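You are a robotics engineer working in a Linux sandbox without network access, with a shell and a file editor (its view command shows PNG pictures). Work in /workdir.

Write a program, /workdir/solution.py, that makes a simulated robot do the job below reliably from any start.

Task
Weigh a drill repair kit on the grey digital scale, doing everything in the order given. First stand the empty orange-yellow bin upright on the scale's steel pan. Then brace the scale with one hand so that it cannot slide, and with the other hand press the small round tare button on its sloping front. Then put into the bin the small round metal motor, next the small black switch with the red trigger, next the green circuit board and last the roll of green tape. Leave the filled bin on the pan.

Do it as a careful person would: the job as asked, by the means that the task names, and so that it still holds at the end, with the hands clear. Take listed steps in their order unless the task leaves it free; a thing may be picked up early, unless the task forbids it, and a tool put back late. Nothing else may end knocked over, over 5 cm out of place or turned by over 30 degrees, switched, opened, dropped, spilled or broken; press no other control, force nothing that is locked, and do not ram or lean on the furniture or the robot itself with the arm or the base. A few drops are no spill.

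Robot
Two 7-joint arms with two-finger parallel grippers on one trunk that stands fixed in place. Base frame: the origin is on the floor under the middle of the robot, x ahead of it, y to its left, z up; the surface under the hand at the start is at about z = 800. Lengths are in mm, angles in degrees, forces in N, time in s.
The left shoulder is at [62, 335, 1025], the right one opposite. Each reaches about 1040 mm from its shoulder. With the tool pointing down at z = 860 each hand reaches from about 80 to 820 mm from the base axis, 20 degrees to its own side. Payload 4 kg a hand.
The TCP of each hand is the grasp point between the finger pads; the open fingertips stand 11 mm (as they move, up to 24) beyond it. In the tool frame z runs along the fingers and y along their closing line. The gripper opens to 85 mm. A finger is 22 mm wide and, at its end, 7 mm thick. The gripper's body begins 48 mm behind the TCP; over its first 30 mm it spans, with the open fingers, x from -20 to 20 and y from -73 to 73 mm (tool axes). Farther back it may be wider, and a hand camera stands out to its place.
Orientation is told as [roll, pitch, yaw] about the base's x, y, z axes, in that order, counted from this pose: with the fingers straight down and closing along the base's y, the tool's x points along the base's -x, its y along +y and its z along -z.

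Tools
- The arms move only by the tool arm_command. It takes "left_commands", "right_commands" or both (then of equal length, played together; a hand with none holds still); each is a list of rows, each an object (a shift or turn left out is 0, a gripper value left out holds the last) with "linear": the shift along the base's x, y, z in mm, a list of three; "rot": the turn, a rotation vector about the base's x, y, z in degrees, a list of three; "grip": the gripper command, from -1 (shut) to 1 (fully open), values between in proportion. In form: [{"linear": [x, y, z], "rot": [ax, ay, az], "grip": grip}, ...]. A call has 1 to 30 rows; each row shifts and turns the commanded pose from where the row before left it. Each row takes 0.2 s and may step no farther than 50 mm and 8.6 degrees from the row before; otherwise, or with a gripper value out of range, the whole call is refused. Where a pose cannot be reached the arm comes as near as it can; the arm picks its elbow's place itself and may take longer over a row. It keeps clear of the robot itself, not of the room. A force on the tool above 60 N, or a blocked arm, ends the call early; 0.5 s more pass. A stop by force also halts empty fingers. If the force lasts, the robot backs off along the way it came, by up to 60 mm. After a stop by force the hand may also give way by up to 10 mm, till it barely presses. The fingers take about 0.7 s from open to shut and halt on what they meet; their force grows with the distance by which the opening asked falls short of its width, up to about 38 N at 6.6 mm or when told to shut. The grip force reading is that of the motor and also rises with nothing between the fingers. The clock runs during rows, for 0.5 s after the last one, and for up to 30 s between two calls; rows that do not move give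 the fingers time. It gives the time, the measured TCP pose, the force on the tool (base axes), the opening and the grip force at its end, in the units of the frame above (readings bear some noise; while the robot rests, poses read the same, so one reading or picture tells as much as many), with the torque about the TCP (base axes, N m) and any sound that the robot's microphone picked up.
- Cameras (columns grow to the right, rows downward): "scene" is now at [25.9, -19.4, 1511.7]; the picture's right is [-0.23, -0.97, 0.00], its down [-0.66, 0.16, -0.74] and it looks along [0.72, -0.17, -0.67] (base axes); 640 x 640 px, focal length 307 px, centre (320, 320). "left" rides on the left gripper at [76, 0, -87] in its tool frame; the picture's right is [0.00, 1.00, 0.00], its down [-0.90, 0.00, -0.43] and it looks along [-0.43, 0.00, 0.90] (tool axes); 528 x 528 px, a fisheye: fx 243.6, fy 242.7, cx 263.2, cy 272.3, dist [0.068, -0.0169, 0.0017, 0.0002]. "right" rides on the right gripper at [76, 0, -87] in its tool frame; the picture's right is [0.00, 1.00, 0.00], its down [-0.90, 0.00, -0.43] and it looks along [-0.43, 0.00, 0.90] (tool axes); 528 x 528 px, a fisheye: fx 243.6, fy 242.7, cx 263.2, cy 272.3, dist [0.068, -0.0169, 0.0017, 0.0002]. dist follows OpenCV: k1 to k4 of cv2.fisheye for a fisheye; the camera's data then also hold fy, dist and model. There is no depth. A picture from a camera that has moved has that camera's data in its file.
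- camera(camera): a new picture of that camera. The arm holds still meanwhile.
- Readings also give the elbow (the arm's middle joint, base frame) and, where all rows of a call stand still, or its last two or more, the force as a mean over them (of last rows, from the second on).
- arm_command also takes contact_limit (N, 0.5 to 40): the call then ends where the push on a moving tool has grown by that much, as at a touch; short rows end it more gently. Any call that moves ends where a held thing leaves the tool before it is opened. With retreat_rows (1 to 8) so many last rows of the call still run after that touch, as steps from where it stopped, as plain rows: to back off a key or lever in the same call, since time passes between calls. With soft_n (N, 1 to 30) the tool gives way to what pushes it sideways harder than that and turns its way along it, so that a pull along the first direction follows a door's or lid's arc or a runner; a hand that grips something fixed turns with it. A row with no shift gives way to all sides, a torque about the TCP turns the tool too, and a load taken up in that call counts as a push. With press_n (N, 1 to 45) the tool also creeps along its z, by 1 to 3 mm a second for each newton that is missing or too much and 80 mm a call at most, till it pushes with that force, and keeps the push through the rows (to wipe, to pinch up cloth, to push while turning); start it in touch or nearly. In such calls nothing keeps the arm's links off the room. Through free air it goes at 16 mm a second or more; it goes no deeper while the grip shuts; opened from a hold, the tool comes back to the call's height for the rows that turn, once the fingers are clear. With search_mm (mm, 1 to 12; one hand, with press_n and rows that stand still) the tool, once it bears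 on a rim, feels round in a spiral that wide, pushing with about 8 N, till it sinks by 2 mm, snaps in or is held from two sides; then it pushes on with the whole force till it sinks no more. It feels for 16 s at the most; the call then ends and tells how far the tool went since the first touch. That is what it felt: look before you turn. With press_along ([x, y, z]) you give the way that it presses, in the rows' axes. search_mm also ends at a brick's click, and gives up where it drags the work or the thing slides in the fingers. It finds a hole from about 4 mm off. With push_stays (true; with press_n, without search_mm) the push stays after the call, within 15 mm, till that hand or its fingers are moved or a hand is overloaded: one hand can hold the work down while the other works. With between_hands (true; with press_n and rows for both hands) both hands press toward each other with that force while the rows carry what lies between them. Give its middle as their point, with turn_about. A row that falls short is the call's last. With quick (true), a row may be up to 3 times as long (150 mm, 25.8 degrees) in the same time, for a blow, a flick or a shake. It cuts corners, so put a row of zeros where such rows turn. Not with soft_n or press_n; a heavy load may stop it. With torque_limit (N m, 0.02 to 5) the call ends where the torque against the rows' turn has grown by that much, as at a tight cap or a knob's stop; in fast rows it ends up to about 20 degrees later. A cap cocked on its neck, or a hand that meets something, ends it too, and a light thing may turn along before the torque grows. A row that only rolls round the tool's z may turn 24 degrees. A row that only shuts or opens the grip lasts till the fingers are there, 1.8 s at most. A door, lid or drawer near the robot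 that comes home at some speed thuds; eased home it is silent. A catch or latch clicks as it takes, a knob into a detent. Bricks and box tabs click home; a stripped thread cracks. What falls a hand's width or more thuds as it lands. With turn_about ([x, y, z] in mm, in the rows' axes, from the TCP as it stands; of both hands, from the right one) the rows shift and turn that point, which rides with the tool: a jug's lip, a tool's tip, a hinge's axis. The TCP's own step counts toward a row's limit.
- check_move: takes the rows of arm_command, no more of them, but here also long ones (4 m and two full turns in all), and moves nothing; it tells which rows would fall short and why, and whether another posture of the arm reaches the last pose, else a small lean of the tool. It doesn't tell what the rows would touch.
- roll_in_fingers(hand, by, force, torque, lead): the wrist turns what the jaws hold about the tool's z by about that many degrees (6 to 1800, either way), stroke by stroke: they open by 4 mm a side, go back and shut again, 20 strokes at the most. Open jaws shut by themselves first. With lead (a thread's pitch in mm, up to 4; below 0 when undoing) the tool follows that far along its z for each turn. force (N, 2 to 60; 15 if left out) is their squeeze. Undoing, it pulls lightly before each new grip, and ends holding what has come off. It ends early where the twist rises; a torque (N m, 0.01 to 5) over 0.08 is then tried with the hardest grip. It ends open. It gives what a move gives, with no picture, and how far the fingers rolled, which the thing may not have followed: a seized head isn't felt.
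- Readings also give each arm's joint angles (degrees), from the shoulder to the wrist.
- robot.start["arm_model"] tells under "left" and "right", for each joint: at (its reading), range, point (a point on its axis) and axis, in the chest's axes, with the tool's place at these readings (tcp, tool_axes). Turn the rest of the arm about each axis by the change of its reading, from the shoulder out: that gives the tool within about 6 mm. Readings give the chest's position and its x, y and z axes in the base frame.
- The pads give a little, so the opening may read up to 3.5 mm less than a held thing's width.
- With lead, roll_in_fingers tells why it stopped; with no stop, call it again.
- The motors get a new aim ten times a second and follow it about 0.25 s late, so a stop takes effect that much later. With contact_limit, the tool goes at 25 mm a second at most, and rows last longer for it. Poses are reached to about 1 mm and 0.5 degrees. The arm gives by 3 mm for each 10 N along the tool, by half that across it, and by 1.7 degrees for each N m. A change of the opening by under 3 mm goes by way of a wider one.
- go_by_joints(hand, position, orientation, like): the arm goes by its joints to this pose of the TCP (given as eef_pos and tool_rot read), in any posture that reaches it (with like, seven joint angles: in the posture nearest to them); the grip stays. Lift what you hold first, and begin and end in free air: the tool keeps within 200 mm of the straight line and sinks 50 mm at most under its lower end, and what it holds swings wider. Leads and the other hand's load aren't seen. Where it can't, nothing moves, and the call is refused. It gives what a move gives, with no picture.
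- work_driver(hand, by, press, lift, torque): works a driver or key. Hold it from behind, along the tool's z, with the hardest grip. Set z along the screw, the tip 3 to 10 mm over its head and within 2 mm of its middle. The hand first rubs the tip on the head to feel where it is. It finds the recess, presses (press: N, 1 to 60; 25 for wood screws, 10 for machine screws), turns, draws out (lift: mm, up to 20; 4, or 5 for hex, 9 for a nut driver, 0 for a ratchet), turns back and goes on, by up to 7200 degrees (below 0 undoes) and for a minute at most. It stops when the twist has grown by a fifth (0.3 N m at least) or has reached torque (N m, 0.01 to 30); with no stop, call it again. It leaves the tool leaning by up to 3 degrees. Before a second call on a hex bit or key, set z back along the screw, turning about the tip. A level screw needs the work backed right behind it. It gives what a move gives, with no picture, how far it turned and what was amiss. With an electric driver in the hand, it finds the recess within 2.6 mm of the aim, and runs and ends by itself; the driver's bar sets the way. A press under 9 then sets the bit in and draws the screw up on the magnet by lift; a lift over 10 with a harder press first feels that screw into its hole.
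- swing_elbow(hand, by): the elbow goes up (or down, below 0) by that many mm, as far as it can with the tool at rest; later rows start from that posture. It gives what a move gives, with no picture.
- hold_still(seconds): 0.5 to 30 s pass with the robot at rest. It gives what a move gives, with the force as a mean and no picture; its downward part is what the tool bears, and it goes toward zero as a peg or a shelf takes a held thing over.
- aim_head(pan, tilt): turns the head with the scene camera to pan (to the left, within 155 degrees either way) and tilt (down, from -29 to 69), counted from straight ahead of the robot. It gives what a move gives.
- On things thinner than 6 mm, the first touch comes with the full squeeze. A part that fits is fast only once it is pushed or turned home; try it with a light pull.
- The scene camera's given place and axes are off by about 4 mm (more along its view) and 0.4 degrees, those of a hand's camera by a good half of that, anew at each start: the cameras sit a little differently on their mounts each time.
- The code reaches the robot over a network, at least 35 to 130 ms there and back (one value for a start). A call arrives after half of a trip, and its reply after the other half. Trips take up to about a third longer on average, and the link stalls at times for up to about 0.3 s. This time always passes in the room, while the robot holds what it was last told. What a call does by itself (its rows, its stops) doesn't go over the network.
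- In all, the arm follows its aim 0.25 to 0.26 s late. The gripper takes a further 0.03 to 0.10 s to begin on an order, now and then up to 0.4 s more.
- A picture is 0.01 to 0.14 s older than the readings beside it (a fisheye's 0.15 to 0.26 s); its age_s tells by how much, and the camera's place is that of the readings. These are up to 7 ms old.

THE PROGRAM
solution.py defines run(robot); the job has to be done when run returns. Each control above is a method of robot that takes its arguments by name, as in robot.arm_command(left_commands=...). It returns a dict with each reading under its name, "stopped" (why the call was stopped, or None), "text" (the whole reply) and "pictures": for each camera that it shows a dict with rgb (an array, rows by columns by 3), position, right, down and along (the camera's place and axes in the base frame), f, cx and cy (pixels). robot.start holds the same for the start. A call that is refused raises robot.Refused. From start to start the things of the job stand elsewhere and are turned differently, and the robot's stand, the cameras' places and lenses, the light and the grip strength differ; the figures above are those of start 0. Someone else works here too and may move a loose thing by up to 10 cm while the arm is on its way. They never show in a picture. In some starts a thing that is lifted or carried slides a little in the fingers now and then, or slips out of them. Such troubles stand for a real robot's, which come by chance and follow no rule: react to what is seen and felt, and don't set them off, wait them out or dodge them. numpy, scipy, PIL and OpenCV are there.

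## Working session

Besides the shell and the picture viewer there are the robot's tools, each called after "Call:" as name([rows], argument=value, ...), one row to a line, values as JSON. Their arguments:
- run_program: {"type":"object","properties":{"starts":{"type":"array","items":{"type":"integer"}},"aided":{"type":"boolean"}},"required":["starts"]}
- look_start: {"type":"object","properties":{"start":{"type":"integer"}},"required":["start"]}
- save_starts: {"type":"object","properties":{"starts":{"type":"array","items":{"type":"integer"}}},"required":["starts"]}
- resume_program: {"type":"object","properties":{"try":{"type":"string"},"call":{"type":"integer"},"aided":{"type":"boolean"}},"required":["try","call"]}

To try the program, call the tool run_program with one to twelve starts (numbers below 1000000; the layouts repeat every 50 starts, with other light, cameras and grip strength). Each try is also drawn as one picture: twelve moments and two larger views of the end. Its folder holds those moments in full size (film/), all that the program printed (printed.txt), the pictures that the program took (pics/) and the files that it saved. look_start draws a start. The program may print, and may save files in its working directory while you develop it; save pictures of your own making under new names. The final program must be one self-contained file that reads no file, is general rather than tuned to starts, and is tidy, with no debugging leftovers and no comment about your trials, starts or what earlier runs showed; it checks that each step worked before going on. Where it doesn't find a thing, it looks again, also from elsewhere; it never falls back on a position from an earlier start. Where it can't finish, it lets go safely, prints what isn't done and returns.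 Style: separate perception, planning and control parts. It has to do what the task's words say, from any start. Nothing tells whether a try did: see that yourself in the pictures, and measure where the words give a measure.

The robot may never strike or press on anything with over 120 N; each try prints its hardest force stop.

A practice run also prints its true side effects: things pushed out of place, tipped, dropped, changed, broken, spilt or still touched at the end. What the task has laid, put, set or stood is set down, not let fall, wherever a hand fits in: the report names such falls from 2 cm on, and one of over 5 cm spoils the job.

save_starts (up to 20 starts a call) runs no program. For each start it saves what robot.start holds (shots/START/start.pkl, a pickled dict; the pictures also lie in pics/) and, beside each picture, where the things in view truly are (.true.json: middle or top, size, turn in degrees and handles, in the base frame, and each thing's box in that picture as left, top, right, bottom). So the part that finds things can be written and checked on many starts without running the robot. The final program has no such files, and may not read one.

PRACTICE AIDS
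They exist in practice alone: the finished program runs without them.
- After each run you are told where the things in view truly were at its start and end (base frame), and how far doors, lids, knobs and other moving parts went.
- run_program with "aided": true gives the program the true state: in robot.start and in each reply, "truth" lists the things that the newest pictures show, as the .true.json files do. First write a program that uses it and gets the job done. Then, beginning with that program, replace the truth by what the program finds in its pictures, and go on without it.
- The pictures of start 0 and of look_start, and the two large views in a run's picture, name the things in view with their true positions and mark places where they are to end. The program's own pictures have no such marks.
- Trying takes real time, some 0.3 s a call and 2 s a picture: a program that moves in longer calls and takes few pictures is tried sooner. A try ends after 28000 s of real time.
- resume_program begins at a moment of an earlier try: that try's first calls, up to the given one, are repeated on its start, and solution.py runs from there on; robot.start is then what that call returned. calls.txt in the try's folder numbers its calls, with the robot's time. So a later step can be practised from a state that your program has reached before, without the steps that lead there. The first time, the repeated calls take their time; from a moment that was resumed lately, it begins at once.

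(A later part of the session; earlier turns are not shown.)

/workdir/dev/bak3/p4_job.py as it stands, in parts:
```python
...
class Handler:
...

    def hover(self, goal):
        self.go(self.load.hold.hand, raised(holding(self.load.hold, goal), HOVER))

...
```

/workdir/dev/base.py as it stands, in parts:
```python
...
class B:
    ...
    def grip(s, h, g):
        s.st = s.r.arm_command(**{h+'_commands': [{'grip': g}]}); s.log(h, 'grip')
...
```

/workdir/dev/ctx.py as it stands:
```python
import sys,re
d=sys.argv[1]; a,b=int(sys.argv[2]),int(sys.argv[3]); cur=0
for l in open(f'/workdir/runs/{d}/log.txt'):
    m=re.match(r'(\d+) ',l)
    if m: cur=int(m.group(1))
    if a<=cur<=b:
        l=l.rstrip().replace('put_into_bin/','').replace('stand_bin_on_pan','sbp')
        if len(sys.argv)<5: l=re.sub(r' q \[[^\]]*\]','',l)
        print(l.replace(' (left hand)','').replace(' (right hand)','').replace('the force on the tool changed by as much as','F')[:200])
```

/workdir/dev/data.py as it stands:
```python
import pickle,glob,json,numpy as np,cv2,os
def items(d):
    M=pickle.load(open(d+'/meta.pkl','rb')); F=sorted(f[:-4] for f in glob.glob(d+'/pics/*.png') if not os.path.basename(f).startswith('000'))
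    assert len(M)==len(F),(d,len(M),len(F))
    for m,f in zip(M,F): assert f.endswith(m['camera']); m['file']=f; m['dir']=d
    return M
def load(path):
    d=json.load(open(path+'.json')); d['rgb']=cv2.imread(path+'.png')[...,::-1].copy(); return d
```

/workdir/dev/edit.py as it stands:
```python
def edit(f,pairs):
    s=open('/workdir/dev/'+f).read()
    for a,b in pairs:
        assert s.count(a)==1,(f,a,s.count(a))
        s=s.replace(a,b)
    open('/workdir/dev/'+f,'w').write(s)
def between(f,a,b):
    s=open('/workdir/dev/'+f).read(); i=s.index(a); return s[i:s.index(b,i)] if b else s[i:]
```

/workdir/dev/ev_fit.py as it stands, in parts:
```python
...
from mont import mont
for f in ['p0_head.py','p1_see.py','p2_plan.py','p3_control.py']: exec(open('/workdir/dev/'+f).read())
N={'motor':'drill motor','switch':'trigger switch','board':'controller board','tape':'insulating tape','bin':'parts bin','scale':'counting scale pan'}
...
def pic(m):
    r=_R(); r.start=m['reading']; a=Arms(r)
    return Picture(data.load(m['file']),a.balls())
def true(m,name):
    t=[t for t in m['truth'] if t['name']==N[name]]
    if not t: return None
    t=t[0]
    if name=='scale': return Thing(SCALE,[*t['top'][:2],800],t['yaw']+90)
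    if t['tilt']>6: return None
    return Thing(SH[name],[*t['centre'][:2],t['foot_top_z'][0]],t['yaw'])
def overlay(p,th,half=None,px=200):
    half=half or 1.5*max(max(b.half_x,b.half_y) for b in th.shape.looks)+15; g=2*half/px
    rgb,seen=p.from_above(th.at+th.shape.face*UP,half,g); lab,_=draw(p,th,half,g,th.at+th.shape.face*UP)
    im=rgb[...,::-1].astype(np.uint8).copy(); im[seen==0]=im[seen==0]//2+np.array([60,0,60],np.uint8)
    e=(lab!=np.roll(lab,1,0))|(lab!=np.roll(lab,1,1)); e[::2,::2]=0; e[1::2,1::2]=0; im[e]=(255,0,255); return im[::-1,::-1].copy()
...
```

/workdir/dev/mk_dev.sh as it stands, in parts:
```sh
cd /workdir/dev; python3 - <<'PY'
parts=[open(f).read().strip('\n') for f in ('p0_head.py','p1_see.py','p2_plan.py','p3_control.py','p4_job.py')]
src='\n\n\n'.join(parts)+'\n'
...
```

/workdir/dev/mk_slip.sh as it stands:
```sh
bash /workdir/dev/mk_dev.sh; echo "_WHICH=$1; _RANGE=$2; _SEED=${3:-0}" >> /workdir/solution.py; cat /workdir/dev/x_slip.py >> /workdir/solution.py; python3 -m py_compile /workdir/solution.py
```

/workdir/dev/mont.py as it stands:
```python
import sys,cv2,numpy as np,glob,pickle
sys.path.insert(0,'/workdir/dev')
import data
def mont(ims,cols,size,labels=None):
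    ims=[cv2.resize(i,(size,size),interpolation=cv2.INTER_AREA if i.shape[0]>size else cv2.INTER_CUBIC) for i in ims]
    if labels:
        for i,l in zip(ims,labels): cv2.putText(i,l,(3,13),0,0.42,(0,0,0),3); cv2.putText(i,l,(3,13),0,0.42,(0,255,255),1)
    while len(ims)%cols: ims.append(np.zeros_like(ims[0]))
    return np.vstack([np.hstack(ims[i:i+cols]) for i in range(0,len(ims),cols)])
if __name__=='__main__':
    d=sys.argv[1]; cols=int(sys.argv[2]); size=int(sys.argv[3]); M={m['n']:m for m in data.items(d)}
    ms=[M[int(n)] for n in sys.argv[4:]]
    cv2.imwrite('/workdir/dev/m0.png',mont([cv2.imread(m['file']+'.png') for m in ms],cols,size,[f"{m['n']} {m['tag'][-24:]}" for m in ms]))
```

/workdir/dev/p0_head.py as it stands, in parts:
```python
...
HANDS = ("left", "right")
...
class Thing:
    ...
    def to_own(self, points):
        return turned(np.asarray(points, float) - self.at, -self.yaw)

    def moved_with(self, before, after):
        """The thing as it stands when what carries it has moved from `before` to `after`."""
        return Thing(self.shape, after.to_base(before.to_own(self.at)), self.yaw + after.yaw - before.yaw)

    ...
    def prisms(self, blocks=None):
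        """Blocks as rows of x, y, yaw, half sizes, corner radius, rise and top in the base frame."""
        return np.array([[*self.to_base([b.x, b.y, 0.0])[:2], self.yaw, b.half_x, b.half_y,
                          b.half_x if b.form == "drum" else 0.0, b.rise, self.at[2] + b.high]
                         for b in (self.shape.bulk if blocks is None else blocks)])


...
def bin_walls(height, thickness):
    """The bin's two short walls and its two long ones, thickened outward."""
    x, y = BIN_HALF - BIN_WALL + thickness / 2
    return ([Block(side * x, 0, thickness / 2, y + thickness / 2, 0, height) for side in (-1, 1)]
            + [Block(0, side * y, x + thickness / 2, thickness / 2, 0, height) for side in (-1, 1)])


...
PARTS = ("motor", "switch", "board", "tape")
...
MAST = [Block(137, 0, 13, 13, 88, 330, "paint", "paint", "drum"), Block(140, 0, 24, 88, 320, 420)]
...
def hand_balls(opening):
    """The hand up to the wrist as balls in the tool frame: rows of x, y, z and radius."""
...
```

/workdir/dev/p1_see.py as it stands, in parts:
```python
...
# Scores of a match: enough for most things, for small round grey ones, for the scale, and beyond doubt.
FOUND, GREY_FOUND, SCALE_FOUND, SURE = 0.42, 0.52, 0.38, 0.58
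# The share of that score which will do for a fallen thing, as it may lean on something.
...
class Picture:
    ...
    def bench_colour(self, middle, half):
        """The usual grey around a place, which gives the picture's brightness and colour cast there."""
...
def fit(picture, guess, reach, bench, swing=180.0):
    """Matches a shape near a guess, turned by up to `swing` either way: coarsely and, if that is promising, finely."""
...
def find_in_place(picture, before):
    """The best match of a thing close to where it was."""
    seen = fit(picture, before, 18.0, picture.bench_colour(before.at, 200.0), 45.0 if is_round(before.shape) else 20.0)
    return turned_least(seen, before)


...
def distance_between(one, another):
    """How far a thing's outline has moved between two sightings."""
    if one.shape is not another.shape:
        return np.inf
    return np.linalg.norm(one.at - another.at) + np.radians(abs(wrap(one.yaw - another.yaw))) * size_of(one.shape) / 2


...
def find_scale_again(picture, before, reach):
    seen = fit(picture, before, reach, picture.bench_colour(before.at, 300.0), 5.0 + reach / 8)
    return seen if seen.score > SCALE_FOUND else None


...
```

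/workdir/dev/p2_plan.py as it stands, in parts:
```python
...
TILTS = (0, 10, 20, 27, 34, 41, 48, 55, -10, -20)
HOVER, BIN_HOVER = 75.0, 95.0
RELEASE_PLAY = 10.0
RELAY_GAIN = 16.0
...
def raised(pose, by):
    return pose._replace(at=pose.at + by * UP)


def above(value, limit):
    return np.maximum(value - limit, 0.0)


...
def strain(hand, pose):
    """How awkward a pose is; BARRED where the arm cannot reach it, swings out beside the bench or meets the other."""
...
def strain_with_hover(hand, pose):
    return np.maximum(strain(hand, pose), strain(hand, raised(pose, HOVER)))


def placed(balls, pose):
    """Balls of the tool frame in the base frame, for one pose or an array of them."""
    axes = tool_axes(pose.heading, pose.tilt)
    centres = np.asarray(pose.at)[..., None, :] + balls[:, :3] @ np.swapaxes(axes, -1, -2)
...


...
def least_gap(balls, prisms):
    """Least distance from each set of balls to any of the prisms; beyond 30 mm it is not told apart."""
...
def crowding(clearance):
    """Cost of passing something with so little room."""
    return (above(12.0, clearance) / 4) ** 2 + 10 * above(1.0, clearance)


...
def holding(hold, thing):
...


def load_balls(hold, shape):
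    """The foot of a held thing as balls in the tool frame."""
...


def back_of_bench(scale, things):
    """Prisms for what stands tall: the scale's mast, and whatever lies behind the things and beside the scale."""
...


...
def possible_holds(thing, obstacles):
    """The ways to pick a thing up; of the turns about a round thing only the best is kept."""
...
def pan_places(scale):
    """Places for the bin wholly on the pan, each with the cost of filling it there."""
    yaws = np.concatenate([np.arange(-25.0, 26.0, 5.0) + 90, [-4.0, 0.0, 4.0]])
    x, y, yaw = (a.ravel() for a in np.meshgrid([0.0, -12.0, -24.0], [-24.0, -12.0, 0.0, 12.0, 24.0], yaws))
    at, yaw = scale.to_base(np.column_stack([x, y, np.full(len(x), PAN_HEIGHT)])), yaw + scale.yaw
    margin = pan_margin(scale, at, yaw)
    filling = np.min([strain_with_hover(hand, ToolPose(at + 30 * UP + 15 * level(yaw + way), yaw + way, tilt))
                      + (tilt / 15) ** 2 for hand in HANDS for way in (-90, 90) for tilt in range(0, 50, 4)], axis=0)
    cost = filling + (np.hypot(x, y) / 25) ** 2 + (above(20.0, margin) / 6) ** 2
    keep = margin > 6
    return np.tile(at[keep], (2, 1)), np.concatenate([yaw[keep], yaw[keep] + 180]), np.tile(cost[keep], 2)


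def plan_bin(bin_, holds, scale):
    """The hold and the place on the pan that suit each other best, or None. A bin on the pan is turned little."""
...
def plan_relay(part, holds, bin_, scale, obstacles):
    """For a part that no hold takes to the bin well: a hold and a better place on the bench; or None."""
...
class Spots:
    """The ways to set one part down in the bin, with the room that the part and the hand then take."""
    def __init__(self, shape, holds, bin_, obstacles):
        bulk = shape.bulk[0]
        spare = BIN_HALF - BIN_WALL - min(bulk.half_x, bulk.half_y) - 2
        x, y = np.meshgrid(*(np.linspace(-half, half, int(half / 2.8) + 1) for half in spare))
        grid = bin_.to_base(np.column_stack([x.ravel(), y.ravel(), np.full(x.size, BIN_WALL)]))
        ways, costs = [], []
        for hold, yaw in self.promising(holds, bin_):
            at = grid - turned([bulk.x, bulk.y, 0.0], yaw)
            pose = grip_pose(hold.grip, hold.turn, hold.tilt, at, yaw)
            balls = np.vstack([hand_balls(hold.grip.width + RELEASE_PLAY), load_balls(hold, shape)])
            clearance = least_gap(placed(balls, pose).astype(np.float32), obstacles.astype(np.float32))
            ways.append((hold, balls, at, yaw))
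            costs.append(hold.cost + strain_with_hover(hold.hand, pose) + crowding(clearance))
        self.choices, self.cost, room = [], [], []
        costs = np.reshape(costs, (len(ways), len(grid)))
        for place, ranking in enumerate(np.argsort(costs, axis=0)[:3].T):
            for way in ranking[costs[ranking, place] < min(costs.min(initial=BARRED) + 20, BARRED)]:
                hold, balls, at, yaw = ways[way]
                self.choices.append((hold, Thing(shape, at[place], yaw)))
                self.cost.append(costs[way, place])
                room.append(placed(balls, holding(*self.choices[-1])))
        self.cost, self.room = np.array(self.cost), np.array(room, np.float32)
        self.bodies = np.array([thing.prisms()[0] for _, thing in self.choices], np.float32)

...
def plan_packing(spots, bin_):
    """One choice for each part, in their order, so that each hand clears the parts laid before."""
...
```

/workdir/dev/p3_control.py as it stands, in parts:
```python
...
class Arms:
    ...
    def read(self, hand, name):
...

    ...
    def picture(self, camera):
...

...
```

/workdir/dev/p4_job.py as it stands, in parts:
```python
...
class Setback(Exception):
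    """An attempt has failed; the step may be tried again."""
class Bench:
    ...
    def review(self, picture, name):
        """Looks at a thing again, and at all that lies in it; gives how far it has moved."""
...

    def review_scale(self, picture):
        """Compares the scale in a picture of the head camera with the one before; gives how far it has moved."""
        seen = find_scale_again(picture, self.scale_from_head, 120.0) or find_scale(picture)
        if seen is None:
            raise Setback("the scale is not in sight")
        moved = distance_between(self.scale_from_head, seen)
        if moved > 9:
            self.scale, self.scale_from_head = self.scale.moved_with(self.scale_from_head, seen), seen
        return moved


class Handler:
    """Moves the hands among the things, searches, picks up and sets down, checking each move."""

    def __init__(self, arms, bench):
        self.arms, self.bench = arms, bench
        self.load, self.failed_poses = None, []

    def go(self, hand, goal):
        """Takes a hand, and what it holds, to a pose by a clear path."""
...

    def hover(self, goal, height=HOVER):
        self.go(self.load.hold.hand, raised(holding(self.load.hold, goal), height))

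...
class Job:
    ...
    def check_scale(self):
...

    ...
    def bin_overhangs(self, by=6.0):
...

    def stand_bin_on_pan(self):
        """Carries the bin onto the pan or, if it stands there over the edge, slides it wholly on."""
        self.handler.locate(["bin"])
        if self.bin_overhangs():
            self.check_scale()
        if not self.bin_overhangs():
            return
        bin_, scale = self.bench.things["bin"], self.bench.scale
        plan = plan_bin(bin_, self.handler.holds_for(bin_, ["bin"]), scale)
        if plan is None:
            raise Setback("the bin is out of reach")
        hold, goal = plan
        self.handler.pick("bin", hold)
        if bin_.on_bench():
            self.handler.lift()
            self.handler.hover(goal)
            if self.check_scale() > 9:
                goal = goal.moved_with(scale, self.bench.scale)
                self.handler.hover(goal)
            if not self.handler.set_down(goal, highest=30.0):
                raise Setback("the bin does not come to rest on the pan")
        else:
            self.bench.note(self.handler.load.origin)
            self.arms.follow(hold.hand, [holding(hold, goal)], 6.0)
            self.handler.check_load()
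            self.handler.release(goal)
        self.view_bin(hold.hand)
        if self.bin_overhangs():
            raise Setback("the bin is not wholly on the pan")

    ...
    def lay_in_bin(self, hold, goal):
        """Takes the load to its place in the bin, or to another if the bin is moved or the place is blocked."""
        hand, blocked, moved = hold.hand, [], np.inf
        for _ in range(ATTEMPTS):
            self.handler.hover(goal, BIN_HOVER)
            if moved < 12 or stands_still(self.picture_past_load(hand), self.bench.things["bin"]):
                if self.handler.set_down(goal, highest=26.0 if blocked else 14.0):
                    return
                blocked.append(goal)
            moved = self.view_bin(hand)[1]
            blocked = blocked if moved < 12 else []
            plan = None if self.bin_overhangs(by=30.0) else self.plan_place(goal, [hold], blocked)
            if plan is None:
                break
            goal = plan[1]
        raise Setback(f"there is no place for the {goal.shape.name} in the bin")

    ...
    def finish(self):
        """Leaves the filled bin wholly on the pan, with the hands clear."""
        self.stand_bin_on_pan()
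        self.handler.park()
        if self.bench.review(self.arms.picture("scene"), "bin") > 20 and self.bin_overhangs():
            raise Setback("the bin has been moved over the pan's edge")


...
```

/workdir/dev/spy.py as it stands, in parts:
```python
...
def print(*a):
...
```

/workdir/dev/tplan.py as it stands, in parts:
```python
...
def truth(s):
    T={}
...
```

```bash
cd /workdir && python3 dev/ctx.py 011_start24 1 24 | cut -c1-140 | grep -v "^      note [tbsm][aowo]"; python3 dev/mont.py runs/011_start24 2 640 4 17; for s in 33 41 46 48 36; do echo == $s; grep -c "lay_in_bin/view_bin PIC" runs/011_start$s/log.txt; grep -A5 "finish PIC" runs/011_start$s/log.txt | cut -c1-90 | grep "note bin"; grep "SET \|CPU" runs/011_start$s/log.txt | tr -s ' ' | tr '\n' ' '; done
```

```text
1 survey/go_by_joints L t 6.3 [330.4, 369.6, 1199.6] [0, 15, 165] F [0.0, 0.4, -0.4] op 85.3
2 survey/go_by_joints R t 12.3 [330.2, -369.8, 1200.5] [0, 15, -165] F [0.9, 0.3, -0.1] op 85.1
3 survey/locate/views/aim_head R t 13.5 [330.2, -369.8, 1200.3] [0, 15, -165] F [-1.0, 0.2, -0.2] op 85.1
4 survey/locate/views PIC scene  bin:[975, -137, 825] y45.0 t0 pan:[839, 152, 905] y-45.0 tNone button:[765, -6, 864] yNone tNone now-0.0 mo
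      note bin 0 [ 970. -137.  800.] 45 s0.72 err [-5.3  0. ] -0 t0
5 survey/travel/go/follow R t 24.2 [699.9, 6.0, 1057.9] [0, 35, -134] F [0.9, -0.3, -1.0] op 85.1
6 survey PIC right
7 sbp/check_scale PIC scene
8 sbp/pick/travel/set_opening R t 27.6 [699.9, 6.0, 1058.0] [0, 35, -134] F [0.6, 0.8, -0.8] op 27.1
9 sbp/pick/travel/go/follow R t 30.7 [915.6, -90.4, 922.3] [0, 48, -136] F [0.3, 0.4, -0.1] op 27.1
10 sbp/pick/aim PIC right
      note bin 0 [ 974. -134.  800.] 45 s0.68 err [-0.8  3.4] -0 t0
11 sbp/pick/follow R t 32.4 [920.2, -90.7, 889.6] [0, 48, -136] F [0.0, -0.2, -0.5] op 27.1
12 sbp/pick/aim PIC right
      note bin 0 [ 974. -135.  800.] 45 s0.68 err [-0.8  2.3] 0 t0
13 sbp/pick/feel_toward R t 36.1 [920.2, -92.4, 846.7] [0, 48, -136] F [0.1, -0.2, 0.0] op 27.1
14 sbp/pick/set_opening R t 37.3 [920.2, -92.2, 846.8] [0, 48, -135] F [-0.2, -0.7, 1.0] op 2.7
15 sbp/lift/shift R t 38.4 [919.8, -92.2, 880.7] [0, 48, -135] F [0.5, 0.2, -1.2] op 2.7
16 sbp/hover/go/follow R t 43.2 [777.2, 206.5, 1027.3] [0, 48, -135] F [0.6, -0.8, -1.1] op 2.7
17 sbp/check_scale PIC scene  bin:[831, 163, 1005] y45.0 t0
SETBACK the scale is not in sight
18 clear_hands/hover/go/follow R t 48.6 [922.1, -92.2, 922.3] [0, 48, -135] F [0.5, -0.6, -1.3] op 2.7
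19 clear_hands/_setdown/set_down/spy/feel_toward R t 54.1 [919.8, -91.9, 846.7] [0, 48, -135] F [0.1, -0.2, 0.2] op 2.7 stopped in row 24: F
      SET bin True [-0.6 -0.1  0.1]
20 clear_hands/_setdown/set_down/release/set_opening R t 55.2 [918.8, -91.5, 846.2] [0, 48, -135] F [0.1, -0.3, 0.8] op 26.9
21 clear_hands/_setdown/set_down/release/shift R t 56.6 [918.0, -92.6, 920.9] [0, 48, -135] F [0.0, -0.5, -1.1] op 26.9
      note bin 0 [ 974. -135.  800.] 45 s0.68 err [ 143.2 -297.7] 0 t0
22 clear_hands/shift R t 58.1 [917.9, -90.6, 997.0] [0, 48, -135] F [-0.5, 0.0, 0.5] op 26.9
23 sbp/check_scale PIC scene  bin:[974, -135, 825] y46.0 t0
24 sbp/pick/travel/go/follow R t 60.4 [921.2, -92.4, 922.7] [0, 48, -135] F [0.4, -0.6, 0.8] op 26.9
== 33
2
      note bin 0 [944.  38. 905.] -110 s0.63 err [16.6 -4.2] 179 t0
 SET bin True [-0.5 -0.4 1.2]  SET motor True [ 1.3 -0.3 48.3]  SET motor True [1.8 0.6 1.8]  SET switch True [ 0.4 -0.7 46.1]  SET switch True [0.9 0.6 5.7]  SET board True [-1.2 0.5 3.4]  SET tape True [0.2 0.3 3.2] CPU 64.520111707 == 41
0
      note bin 0 [774. 234. 905.] -46 s0.66 err [-0.5 -0.2] -1 t0
 SET bin True [-0.1 0.1 3.6]  SET motor True [ 0.7 -0.5 -0.3]  SET switch True [1.9 1. 3.5]  SET board True [ 0.1 0.1 -0.2]  SET tape True [-1.6 -1. 9.4] CPU 54.906444255000004 == 46
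0
      note bin 0 [731. 293. 905.] -31 s0.62 err [17.9 10.7] 0 t0
 SET bin True [0.8 0.6 0.2]  SET motor True [-0. 0.8 1.1]  SET switch True [ 0.4 -0.7 -0.8]  SET board True [-0.4 0.2 1.2]  SET tape True [ 0.3 -0.9 -0.3] CPU 54.706205017 == 48
0
      note bin 0 [758. 181. 905.] -98 s0.63 err [5.8 9.2] -179 t0
 SET bin True [ 0.5 -0.5 10.4]  SET motor True [-0.1 0.3 -0.2]  SET switch True [-0.7 -1.2 1.1]  SET board True [-0.3 -0. 2.7]  SET board True [ 0.3 -1.2 -0.6]  SET tape True [1.3 0.1 1.4] CPU 63.798092028 == 36
0
      note bin 0 [834.  73. 905.] -93 s0.67 err [-6.3  4.7] 1 t0
 SET bin True [2.9 1.8 1.2]  SET motor True [-0. -0.3 -0.9]  SET switch True [-0.3 0.9 0.3]  SET board True [-0.6 -0.7 0.5]  SET board True [-1.7 -0.1 0.6]  SET tape True [-0.4 0.2 0.4] CPU 81.993899099 
```

View /workdir/dev/m0.png

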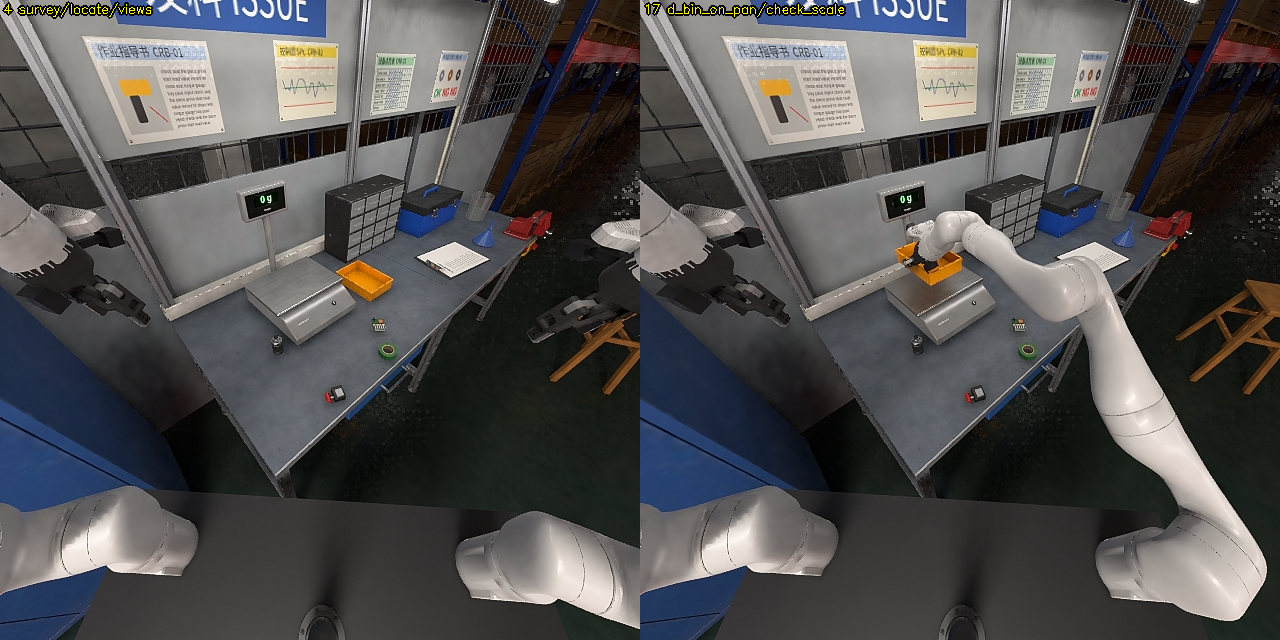

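```bash
cd /workdir && export OMP_NUM_THREADS=1 OPENBLAS_NUM_THREADS=1 && cat > dev/t.py <<'E'
import sys
exec(open('/workdir/dev/ev_fit.py').read().split("if __name__")[0])
ims=[];labs=[]
for d in sorted(glob.glob('/workdir/runs/009*')+glob.glob('/workdir/runs/011*')):
    M=data.items(d); t=true(M[0],'scale'); o=[]; first=None
    for m in [m for m in M if m['camera']=='scene'][:5]:
        p=pic(m); f=fit(p,first or t,120 if first else 20,p.bench_colour(t.at,300),20 if first else 8); first=first or f
        o.append(f'{f.score:.2f}/{distance_between(f,first):.0f}')
    print(d[-7:],np.round(first.at-t.at),o)
    for m in M:
        if m['tag']=='finish':
            p=pic(m); b=true(m,'bin'); f=find_in_place(p,b); ims.append(overlay(p,f,px=400)); labs.append(f'{d[-2:]} {f.score:.2f} {np.round(f.at-b.at)}')
cv2.imwrite('/workdir/dev/m0.png',mont(ims,5,380,labs))
E
python3 dev/t.py; python3 dev/ctx.py 011_start33 60 92 | cut -c1-170
```

```text
start10 [4. 0. 0.] ['0.61/0', '0.63/2', '0.65/2', '0.63/2', '0.63/2']
_start2 [2. 4. 0.] ['0.56/0', '0.53/2', '0.61/1', '0.58/1', '0.58/1']
start21 [ 4. 13.  0.] ['0.55/0', '0.56/1', '0.61/1', '0.60/1', '0.60/1']
_start8 [ 3. -4.  0.] ['0.60/0', '0.61/0', '0.63/2', '0.62/1', '0.62/1']
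start24 [ 1. -6.  0.] ['0.44/0', '0.47/2', '0.32/30', '0.47/3', '0.32/30']
start33 [18. -7.  0.] ['0.62/0', '0.63/0', '0.50/2', '0.61/0', '0.61/0']
start36 [-3.  7.  0.] ['0.54/0', '0.59/1', '0.64/5', '0.61/1', '0.61/1']
start41 [4. 0. 0.] ['0.54/0', '0.61/0', '0.57/0', '0.55/2', '0.55/2']
start46 [18. 11.  0.] ['0.57/0', '0.55/0', '0.56/2', '0.60/3', '0.60/2']
start48 [7. 9. 0.] ['0.58/0', '0.59/1', '0.64/1', '0.61/1', '0.61/1']
60 carry_to_bin/pick/feel_toward L t 154.5 [685.1, 287.4, 850.8] [0, 55, -91] F [0.5, 0.5, 0.2] op 62.3
61 carry_to_bin/pick/set_opening L t 155.6 [685.4, 288.1, 851.3] [0, 55, -91] F [-0.1, -0.9, -0.1] op 38.0
62 carry_to_bin/lift/shift L t 156.8 [684.9, 288.3, 885.1] [0, 54, -91] F [0.9, 0.2, -2.9] op 38.0
63 carry_to_bin/lay_in_bin/hover/go/follow L t 162.3 [959.2, 8.8, 1052.0] [0, 55, 160] F [1.3, 0.0, -2.3] op 37.6
64 carry_to_bin/lay_in_bin PIC left  motor:[970, 5, 1029] y108.0 t1
65 carry_to_bin/lay_in_bin/_setdown/set_down/spy/feel_toward L t 166.7 [959.8, 9.0, 1006.4] [0, 55, 160] F [-0.6, -0.9, -0.1] op 37.6 stopped in row 16: F was asked; the
      SET motor True [ 1.3 -0.3 48.3]
66 carry_to_bin/lay_in_bin/_setdown/set_down/shift L t 168.5 [959.7, 8.8, 1035.2] [0, 55, 160] F [-0.7, -0.1, -1.9] op 37.6
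67 carry_to_bin/lay_in_bin/view_bin/go/follow L t 171.5 [794.2, 93.3, 1048.7] [0, 55, 161] F [0.1, -0.6, -1.9] op 37.6
68 carry_to_bin/lay_in_bin/view_bin PIC left  bin:[931, 43, 930] y71.0 t0 motor:[805, 89, 1026] y108.0 t1
      note bin 0 [932.  42. 905.] -109 s0.76 err [ 1.2 -0.6] 180 t0
69 carry_to_bin/lay_in_bin/hover/go/follow L t 181.3 [961.8, 63.1, 1056.0] [0, 55, 161] F [-0.6, 0.4, -1.2] op 37.6
70 carry_to_bin/lay_in_bin/_setdown/set_down/spy/feel_toward L t 187.9 [965.8, 64.6, 959.9] [0, 55, 160] F [1.5, -0.6, 0.0] op 37.6 stopped in row 30: F was asked; the
      SET motor True [1.8 0.6 1.8]
71 carry_to_bin/lay_in_bin/_setdown/set_down/release/set_opening L t 189.6 [965.7, 63.3, 958.9] [0, 55, 160] F [0.4, 0.5, 0.2] op 47.9
72 carry_to_bin/lay_in_bin/_setdown/set_down/release/shift L t 191.1 [965.6, 63.8, 1034.1] [0, 55, 160] F [0.1, -0.8, -0.7] op 47.9
      note motor 0 [975.  60. 908.] -139 s0.00 err [170.  -28.9] 113 t1
73 look_in_bin/view_bin/go/follow L t 193.1 [790.3, 93.2, 1049.5] [0, 55, 160] F [1.3, 1.1, 0.0] op 47.9
74 look_in_bin/view_bin PIC left  bin:[930, 43, 930] y71.0 t0 motor:[977, 60, 936] y107.0 t0
      note bin 0 [932.  41. 905.] -109 s0.76 err [ 2.2 -1.8] 180 t0
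      note motor 0 [979.  59. 908.] -139 s0.63 err [ 1.9 -1. ] 114 t0
      note motor 0 [979.  59. 908.] -139 s0.63 err [ 1.9 -1. ] 114 t0
75 carry_to_bin/pick/travel/set_opening L t 201.9 [790.5, 93.1, 1049.0] [0, 55, 160] F [-0.5, -0.5, -1.1] op 66.0
76 carry_to_bin/pick/travel/go/follow L t 205.0 [471.2, 29.4, 902.4] [0, 48, 78] F [0.6, -0.6, -0.3] op 66.0
77 carry_to_bin/pick/travel/go/raise_elbow L t 208.5 [471.6, 28.6, 903.1] [0, 48, 78] F [0.1, 0.3, 0.3] op 66.0
78 carry_to_bin/pick/aim PIC left
      note switch 0 [457.  12. 800.] -102 s0.67 err [-1.8 -1.1] -0 t0
79 carry_to_bin/pick/follow L t 210.2 [460.2, 27.5, 856.8] [0, 48, 78] F [0.7, -0.3, 0.3] op 66.0
80 carry_to_bin/pick/aim PIC left
      note switch 0 [458.  13. 800.] -101 s0.63 err [-1.  -0.3] 1 t0
81 carry_to_bin/pick/feel_toward L t 213.0 [461.8, 28.4, 828.5] [0, 48, 78] F [0.6, -0.2, -0.1] op 66.0
82 carry_to_bin/pick/set_opening L t 214.6 [461.8, 28.5, 828.8] [0, 48, 78] F [-0.5, -0.6, 0.5] op 42.2
83 carry_to_bin/lift/shift L t 215.8 [461.0, 29.1, 863.7] [0, 48, 78] F [0.2, 0.1, 0.9] op 42.2
84 carry_to_bin/lay_in_bin/hover/go/follow L t 220.7 [931.7, 6.9, 1030.8] [-1, 48, 160] F [0.2, 0.1, 0.4] op 42.2
85 carry_to_bin/lay_in_bin PIC left  switch:[946, 1, 1012] y-19.0 t1
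86 carry_to_bin/lay_in_bin/_setdown/set_down/spy/feel_toward L t 225.1 [930.5, 5.5, 981.2] [0, 48, 161] F [0.7, -0.3, 0.8] op 42.2 stopped in row 17: F was asked; the
      SET switch True [ 0.4 -0.7 46.1]
87 carry_to_bin/lay_in_bin/_setdown/set_down/shift L t 226.0 [930.4, 7.1, 1010.5] [0, 48, 161] F [0.0, 0.0, -1.3] op 42.2
88 carry_to_bin/lay_in_bin/view_bin/go/follow L t 228.4 [801.9, 84.7, 1048.9] [0, 48, 161] F [-1.1, -0.1, -0.3] op 42.2
89 carry_to_bin/lay_in_bin/view_bin PIC left  switch:[817, 79, 1029] y-19.0 t0
      note bin 0 [931.  42. 905.] -109 s0.75 err [ 1.  -0.6] 180 t0
      note motor 0 [978.  59. 908.] -139 s0.63 err [ 0.8 -0.6] 114 t0
90 carry_to_bin/lay_in_bin/hover/go/follow L t 235.1 [931.5, 95.3, 1030.8] [0, 48, -177] F [-0.2, -0.4, 0.0] op 42.2
91 carry_to_bin/lay_in_bin/_setdown/set_down/spy/feel_toward L t 241.5 [933.0, 96.9, 940.8] [0, 48, -177] F [-0.3, 0.4, 1.0] op 42.2 stopped in row 29: F was asked; the
      SET switch True [0.9 0.6 5.7]
92 carry_to_bin/lay_in_bin/_setdown/set_down/release/set_opening L t 242.5 [933.0, 96.9, 941.3] [0, 48, -177] F [-0.1, -1.0, 1.9] op 52.2
```

View /workdir/dev/m0.png

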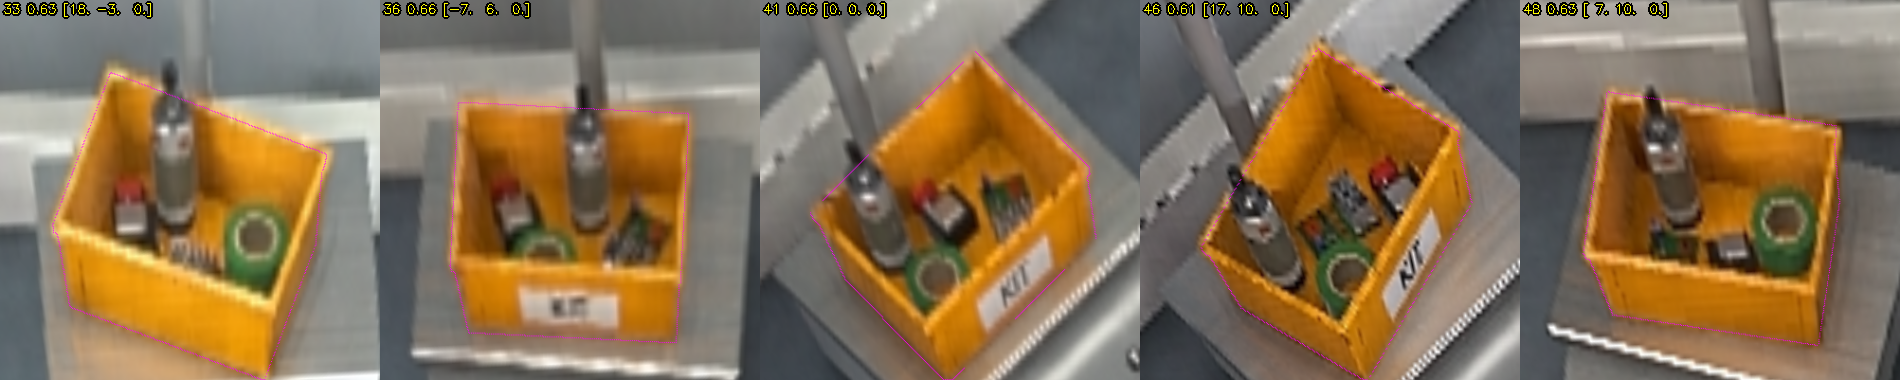

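```bash
cd /workdir && export OMP_NUM_THREADS=1 OPENBLAS_NUM_THREADS=1 && cat dev/tplan.py | head -60; python3 - <<'E'
import sys; sys.path.insert(0,'/workdir/dev')
from edit import *
edit('p1_see.py',[('0.42, 0.52, 0.38, 0.58','0.42, 0.52, 0.33, 0.58')])
f='p4_job.py'
edit(f,[
(between(f,'    def review_scale','class Handler'),'''    def review_scale(self, picture):
        """Compares the scale in a picture of the head camera with the one before; tells whether it has clearly moved."""
        seen = find_scale_again(picture, self.scale_from_head, 120.0)
        moved = seen and seen.score > FOUND and distance_between(self.scale_from_head, seen) > 9
        if moved:
            self.scale, self.scale_from_head = self.scale.moved_with(self.scale_from_head, seen), seen
        return moved


'''),
('if self.check_scale() > 9:','if self.check_scale():'),
('''        if self.bench.review(self.arms.picture("scene"), "bin") > 20 and self.bin_overhangs():
            raise Setback("the bin has been moved over the pan's edge")''','''        if self.bench.review(self.arms.picture("scene"), "bin") > 35:
            raise Setback("the bin has been moved")'''),
])
E
```

```text
import json,sys,time
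exec(open('p0_head.py').read()); exec(open('p2_plan.py').read())
NAMES={'drill motor':MOTOR,'trigger switch':SWITCH,'controller board':BOARD,'insulating tape':TAPE,'parts bin':BIN}
def truth(s):
    T={}
    for c in ['scene','left','right']:
        for t in json.load(open(f'/workdir/shots/{s}/pics/000_{c}.true.json'))['things']: T.setdefault(t['name'],t)
    th={sh.name:Thing(sh,[*T[n]['centre'][:2],800],T[n]['yaw']) for n,sh in NAMES.items()}
    p=T['counting scale pan']; return Thing(SCALE,[*p['top'][:2],800],p['yaw']+90),th
if __name__=='__main__':
  for s in [int(a) for a in sys.argv[1:]] or range(50):
    scale,th=truth(s); t0=time.time(); tall=back_of_bench(scale,th.values())
    def obst(but): return np.vstack([scale.prisms(),tall]+[t.prisms() for n,t in th.items() if n not in but])
    r=plan_bin(th['bin'],possible_holds(th['bin'],obst(['bin'])),scale)
    if r is None: print(s,'NO BIN'); continue
    hold,b=r
    o=f"{s:2d} bin {hold.hand[0]}{hold.tilt} c{hold.cost:.0f}+{strain_with_hover(hold.hand,holding(hold,b)):.0f}"
    th['bin']=b; order=list(PARTS); walls=np.vstack([b.prisms(bin_walls(42,60)),scale.prisms(MAST)]); H=[]
    for i,n in enumerate(order):
        ob=obst(order[:i+1]); h=possible_holds(th[n],ob); t1=time.time(); r=plan_relay(th[n],h,b,scale,ob)
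        if r: o+=f" RELAY {n} {r[0].hand[0]}{r[0].tilt} c{r[0].cost:.0f} by{np.round(r[1].at-th[n].at)[:2]} {wrap(r[1].yaw-th[n].yaw):.0f} {time.time()-t1:.1f}s"; th[n]=r[1]; h=possible_holds(r[1],ob)
        H.append(h)
    sp=[Spots(th[n].shape,h,b,walls) for n,h in zip(order,H)]
    if min(len(x.cost) for x in sp)==0: print(o,'NO SPOT',[len(x.cost) for x in sp]); continue
    ch=plan_packing(sp,b); o+=' |'
    for i,(h,t) in enumerate(ch):
        balls=placed(np.vstack([hand_balls(h.grip.width+RELEASE_PLAY),load_balls(h,t.shape)]),holding(h,t))
        g=least_gap(balls,np.vstack([walls]+[x.prisms() for _,x in ch[:i]])); p=holding(h,t); v=plan_bin_view(h.hand,b,p.heading,p.tilt)
        o+=f" {h.hand[0]}{h.tilt}:c{h.cost:.0f}:g{g:.0f}"+(f':V{strain(h.hand,v):.0f},{np.linalg.norm((v.at-b.at)[:2]):.0f}' if strain(h.hand,v)>4 or abs(np.linalg.norm((v.at-b.at)[:2])-110)>1 else '')
    print(o,f'| {time.time()-t0:.0f}s',flush=True)
```

```bash
cd /workdir/dev && export OMP_NUM_THREADS=1 OPENBLAS_NUM_THREADS=1 && cat > tplan2.py <<'E'
import sys
exec(open('tplan.py').read().split("if __name__")[0])
if sys.argv[1]=='new':
    def crowding(clearance): return (above(12.0, clearance) / 4) ** 2 + 4 * above(6.0, clearance) + 6*above(1.0,clearance)
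for s in [int(a) for a in sys.argv[2:]] or range(50):
    scale,th=truth(s); tall=back_of_bench(scale,th.values())
    def obst(but): return np.vstack([scale.prisms(),tall]+[t.prisms() for n,t in th.items() if n not in but])
    hold,b=plan_bin(th['bin'],possible_holds(th['bin'],obst(['bin'])),scale)
    o=f"{s:2d} x{scale.at[0]:.0f} {np.round(scale.to_own(b.at)[:2])}"; th['bin']=b; order=list(PARTS); walls=np.vstack([b.prisms(bin_walls(42,60)),scale.prisms(MAST)]); H=[]; OB=[]
    for i,n in enumerate(order):
        ob=obst(order[:i+1]); h=possible_holds(th[n],ob); r=plan_relay(th[n],h,b,scale,ob)
        if r: o+=f" R{n}"; th[n]=r[1]; h=possible_holds(r[1],ob)
        H.append(h); OB.append(ob)
    ch=plan_packing([Spots(th[n].shape,h,b,walls) for n,h in zip(order,H)],b); worst=99
    for i,(h,t) in enumerate(ch):
        ob=np.vstack([walls]+[x.prisms() for _,x in ch[:i]]); p=holding(h,t)
        g=[float(least_gap(placed(B,p),ob)) for B in (hand_balls(h.grip.width+RELEASE_PLAY),load_balls(h,t.shape))]
        gp=float(least_gap(placed(hand_balls(h.opening),holding(h,th[t.shape.name])),OB[i])); worst=min(worst,gp,*g)
        o+=f" |{h.hand[0]}{h.tilt} p{gp:.0f} h{g[0]:.0f} l{g[1]:.0f} s{strain_with_hover(h.hand,p):.0f}/{strain(h.hand,raised(p,BIN_HOVER)):.0f}"
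    print(f'{worst:4.1f}',o,flush=True)
E
(python3 tplan2.py old > a.txt & python3 tplan2.py new > b.txt; wait); sort -n a.txt | head -14; echo; sort -n b.txt | head -14; grep -c R a.txt b.txt; grep -c "/100" a.txt b.txt
```

```text
Still running in the background as job /tmp/bash_jobs.1000/698200c77dbd (pid 4476).
```

```bash
cat /tmp/bash_jobs.1000/698200c77dbd/stdout; cd /workdir/dev; grep "/100" b.txt; grep " 33 x" a.txt b.txt
```

```text
 0.9  8 x950 [-24.  12.] Rswitch |l48 p30 h13 l8 s0/0 |l48 p25 h16 l2 s0/0 |l41 p30 h6 l7 s0/0 |l41 p27 h1 l7 s0/0
 0.9 33 x934 [-12.  24.] |r55 p30 h8 l8 s1/1 |l48 p30 h16 l2 s0/1 |l48 p30 h3 l7 s0/0 |l41 p24 h1 l7 s0/0
 1.0  1 x911 [-24. -12.] |l48 p30 h7 l8 s0/0 |l41 p30 h2 l7 s0/1 |l34 p30 h9 l6 s3/10004 |l34 p30 h1 l2 s0/0
 1.0  4 x900 [-24.   0.] |l48 p30 h16 l8 s0/0 |l34 p30 h9 l7 s1/2 |l41 p30 h6 l7 s0/0 |l34 p30 h1 l2 s0/0
 1.0 27 x900 [-24.   0.] |l48 p30 h6 l8 s0/0 |l41 p28 h10 l19 s0/1 |l34 p30 h3 l4 s0/0 |l34 p28 h1 l2 s0/1
 1.7 22 x832 [0. 0.] |l27 p30 h7 l8 s0/0 |l20 p30 h8 l2 s0/1 |l27 p30 h7 l7 s1/2 |l27 p30 h9 l7 s1/2
 1.7 38 x800 [-12.   0.] |l20 p14 h13 l8 s0/0 |l20 p30 h6 l2 s0/0 |l27 p30 h7 l7 s0/0 |l27 p16 h7 l7 s0/0
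 1.9 15 x886 [-12.  12.] |l41 p30 h8 l14 s0/0 |r48 p30 h11 l7 s3/10004 |l27 p30 h4 l2 s1/3 |l34 p25 h5 l8 s0/0
 2.0  9 x743 [0. 0.] |r34 p30 h7 l8 s0/0 |l20 p30 h23 l7 s0/0 |l20 p30 h8 l7 s0/0 |l20 p30 h2 l2 s0/0
 2.0 11 x850 [-24.   0.] |l41 p30 h15 l8 s0/0 |l27 p30 h8 l7 s1/2 |l27 p7 h7 l8 s0/1 |l27 p30 h4 l2 s0/0
 2.0 14 x920 [-24.   0.] |l41 p28 h13 l8 s0/1 |l34 p30 h6 l7 s0/0 |l34 p30 h3 l7 s0/0 |l41 p30 h3 l2 s0/0
 2.0 18 x824 [0. 0.] |l34 p30 h7 l8 s0/1 |l34 p30 h10 l7 s1/2 |l27 p30 h7 l7 s0/0 |l27 p30 h4 l2 s0/0
 2.0 21 x866 [-12.   0.] Rswitch |l34 p30 h13 l8 s0/1 |l34 p30 h9 l7 s0/0 |l27 p30 h7 l7 s0/0 |l27 p30 h4 l2 s0/0
 2.0 24 x839 [ 0. 12.] |l27 p14 h10 l14 s0/1 |l27 p30 h8 l7 s1/2 |l34 p30 h10 l13 s0/0 |l27 p30 h4 l2 s0/0

-6.3 33 x934 [-12.  24.] |l55 p30 h8 l8 s0/0 |l48 p30 h16 l7 s1/2 |l48 p30 h3 l-6 s0/0 |l41 p24 h3 l8 s0/0
-2.4  8 x950 [-24.  12.] Rswitch |l55 p30 h6 l8 s1/1 |l48 p25 h7 l7 s0/0 |l48 p30 h5 l7 s1/2 |l41 p27 h3 l-2 s0/0
 1.9  1 x911 [-24. -12.] |l55 p30 h6 l8 s1/2 |l34 p30 h6 l7 s3/10004 |l34 p30 h5 l6 s0/0 |l48 p30 h4 l2 s0/1
 3.2 14 x920 [-24.   0.] |l48 p30 h6 l8 s0/0 |l34 p30 h6 l7 s0/0 |l34 p30 h6 l5 s0/1 |l41 p30 h7 l3 s0/0
 3.4 27 x900 [-24.   0.] |l48 p30 h6 l8 s0/0 |l48 p24 h8 l7 s0/0 |l34 p30 h3 l4 s0/0 |l34 p30 h5 l8 s1/1
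 4.0 38 x800 [-12.   0.] |l27 p16 h7 l8 s0/0 |l20 p30 h16 l7 s0/0 |l20 p30 h6 l7 s0/0 |l34 p19 h4 l6 s0/0
 4.5 17 x791 [-0. 12.] |l27 p30 h7 l8 s0/0 |l20 p30 h11 l7 s0/0 |l20 p30 h6 l6 s0/0 |l27 p30 h6 l5 s0/0
 4.8 15 x886 [-12.  12.] |l55 p18 h7 l13 s0/0 |r55 p30 h6 l7 s0/0 |l27 p30 h5 l9 s0/0 |l34 p25 h5 l7 s0/0
 4.8 44 x700 [0. 0.] |l20 p30 h14 l8 s0/0 |l10 p15 h22 l13 s0/0 |l10 p30 h5 l6 s0/0 |l20 p21 h9 l8 s0/0
 4.8 45 x760 [-12.  -0.] |l20 p30 h14 l8 s0/0 |l10 p26 h8 l13 s0/0 |l10 p30 h5 l6 s0/0 |l20 p30 h9 l8 s0/1
 4.8 48 x758 [0. 0.] Rboard |l27 p30 h7 l8 s0/0 |l10 p30 h10 l12 s1/2 |l10 p30 h5 l7 s0/0 |l27 p27 h9 l6 s0/0
 5.0  4 x900 [-24.   0.] |l48 p30 h6 l8 s0/1 |l34 p30 h6 l7 s2/3 |l41 p30 h7 l7 s0/1 |l34 p30 h5 l5 s0/0
 5.0 43 x867 [-12.   0.] |l41 p30 h15 l8 s0/1 |r48 p30 h7 l7 s2/3 |l34 p30 h9 l8 s0/0 |l34 p30 h5 l6 s0/0
 5.1  3 x616 [ -0. -12.] |l0 p21 h21 l13 s0/0 |l0 p21 h7 l7 s0/0 |l0 p30 h8 l12 s0/0 |l0 p30 h9 l5 s0/0
a.txt:4
b.txt:4
a.txt:3
b.txt:3
 1.9  1 x911 [-24. -12.] |l55 p30 h6 l8 s1/2 |l34 p30 h6 l7 s3/10004 |l34 p30 h5 l6 s0/0 |l48 p30 h4 l2 s0/1
 5.2 37 x853 [-24.  -0.] |l48 p30 h6 l8 s0/0 |l34 p30 h6 l7 s0/0 |l34 p30 h6 l5 s0/1 |r41 p15 h6 l6 s3/10004
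 6.5 40 x732 [0. 0.] |l20 p30 h8 l19 s0/1 |l10 p30 h8 l10 s0/0 |l-20 p30 h6 l7 s2/10004 |l10 p30 h8 l7 s0/0
a.txt: 0.9 33 x934 [-12.  24.] |r55 p30 h8 l8 s1/1 |l48 p30 h16 l2 s0/1 |l48 p30 h3 l7 s0/0 |l41 p24 h1 l7 s0/0
b.txt:-6.3 33 x934 [-12.  24.] |l55 p30 h8 l8 s0/0 |l48 p30 h16 l7 s1/2 |l48 p30 h3 l-6 s0/0 |l41 p24 h3 l8 s0/0
```

```bash
cd /workdir && export OMP_NUM_THREADS=1 OPENBLAS_NUM_THREADS=1 && python3 - <<'E'
import sys; sys.path.insert(0,'/workdir/dev')
from edit import *
edit('p2_plan.py',[
('HOVER, BIN_HOVER = 75.0, 95.0\n','HOVER = 90.0\n'),
('+ 10 * above(1.0, clearance)','+ 2.5 * above(6.0, clearance) + 10 * above(1.0, clearance)'),
('min(bulk.half_x, bulk.half_y) - 2\n','min(bulk.half_x, bulk.half_y) - 4.5\n'),
('np.meshgrid([0.0, -12.0, -24.0], [','np.meshgrid([0.0, -12.0, -24.0, -32.0], ['),
('+ (tilt / 15) ** 2 for hand in HANDS for way','+ (tilt / 11) ** 2 for hand in HANDS for way'),
])
edit('p4_job.py',[
('''    def hover(self, goal, height=HOVER):
        self.go(self.load.hold.hand, raised(holding(self.load.hold, goal), height))''','''    def hover(self, goal):
        self.go(self.load.hold.hand, raised(holding(self.load.hold, goal), HOVER))'''),
('self.handler.hover(goal, BIN_HOVER)','self.handler.hover(goal)'),
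])
E
cd dev; sed -i 's/BIN_HOVER/HOVER/' tplan2.py; (python3 tplan2.py old 8 33 1 4 27 24 41 > a.txt & python3 tplan2.py old 14 38 15 37 40 46 21 > b.txt; wait); cat a.txt b.txt; bash mk_slip.sh "['bin','motor','switch','board','tape']" "(0.35,1.0)"
```

```text
 1.4  8 x950 [-24.  12.] Rswitch |l55 p30 h6 l5 s0/0 |l41 p24 h11 l4 s2/2 |l41 p30 h2 l3 s0/0 |l41 p27 h1 l4 s0/0
-0.1 33 x934 [-12.  24.] |l55 p30 h4 l5 s0/0 |l48 p30 h8 l4 s2/2 |l48 p30 h2 l-0 s0/0 |l41 p24 h3 l3 s2/2
 2.0  1 x911 [-24.  -0.] |l48 p30 h5 l5 s0/0 |l34 p30 h5 l4 s0/0 |l34 p30 h2 l4 s2/2 |l41 p30 h5 l5 s0/0
 4.2  4 x900 [-24.   0.] |l48 p30 h18 l10 s0/0 |l34 p30 h5 l4 s1/1 |l41 p30 h8 l6 s0/0 |l34 p30 h4 l4 s0/0
 3.4 27 x900 [-24.   0.] |l55 p30 h5 l10 s0/0 |l48 p24 h8 l10 s0/0 |l34 p30 h3 l10 s0/0 |l34 p30 h4 l5 s1/1
 4.3 24 x839 [-0. 24.] |l27 p14 h7 l10 s0/0 |l27 p30 h5 l4 s0/0 |l34 p30 h9 l10 s0/0 |l27 p30 h5 l4 s0/0
 5.2 41 x795 [-12.  24.] |l27 p19 h11 l16 s0/0 |l10 p30 h5 l7 s0/0 |l20 p30 h10 l10 s0/0 |l27 p25 h7 l6 s0/0
 4.2 14 x920 [-24.   0.] |l41 p28 h15 l10 s1/1 |l41 p30 h4 l4 s0/0 |l34 p30 h10 l6 s0/0 |l34 p30 h4 l5 s0/0
 6.3 38 x800 [-12.   0.] |l27 p16 h10 l10 s0/0 |l20 p30 h18 l15 s0/0 |l10 p30 h7 l6 s0/0 |l27 p18 h7 l7 s1/1
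 3.8 15 x886 [-12.  12.] |l48 p28 h9 l22 s0/0 |r55 p30 h5 l4 s0/0 |l27 p30 h5 l8 s2/2 |l34 p25 h4 l4 s0/0
 4.2 37 x853 [-24.  -0.] |l41 p30 h10 l10 s0/0 |l41 p30 h10 l4 s3/3 |l34 p30 h10 l6 s0/0 |l34 p27 h4 l4 s0/0
 5.5 40 x732 [-12.   0.] |l27 p30 h6 l10 s0/0 |l10 p30 h9 l12 s0/0 |l-20 p30 h7 l8 s0/0 |l10 p30 h8 l5 s0/0
 5.2 46 x711 [ 0. 12.] |l20 p30 h16 l10 s0/0 |l10 p30 h5 l7 s0/0 |l27 p30 h6 l9 s0/0 |l0 p30 h9 l8 s0/0
 4.5 21 x866 [-24.  -0.] Rswitch |l34 p30 h4 l5 s0/0 |l27 p30 h12 l15 s0/0 |l20 p30 h6 l7 s0/0 |l34 p30 h7 l7 s1/1
built
```

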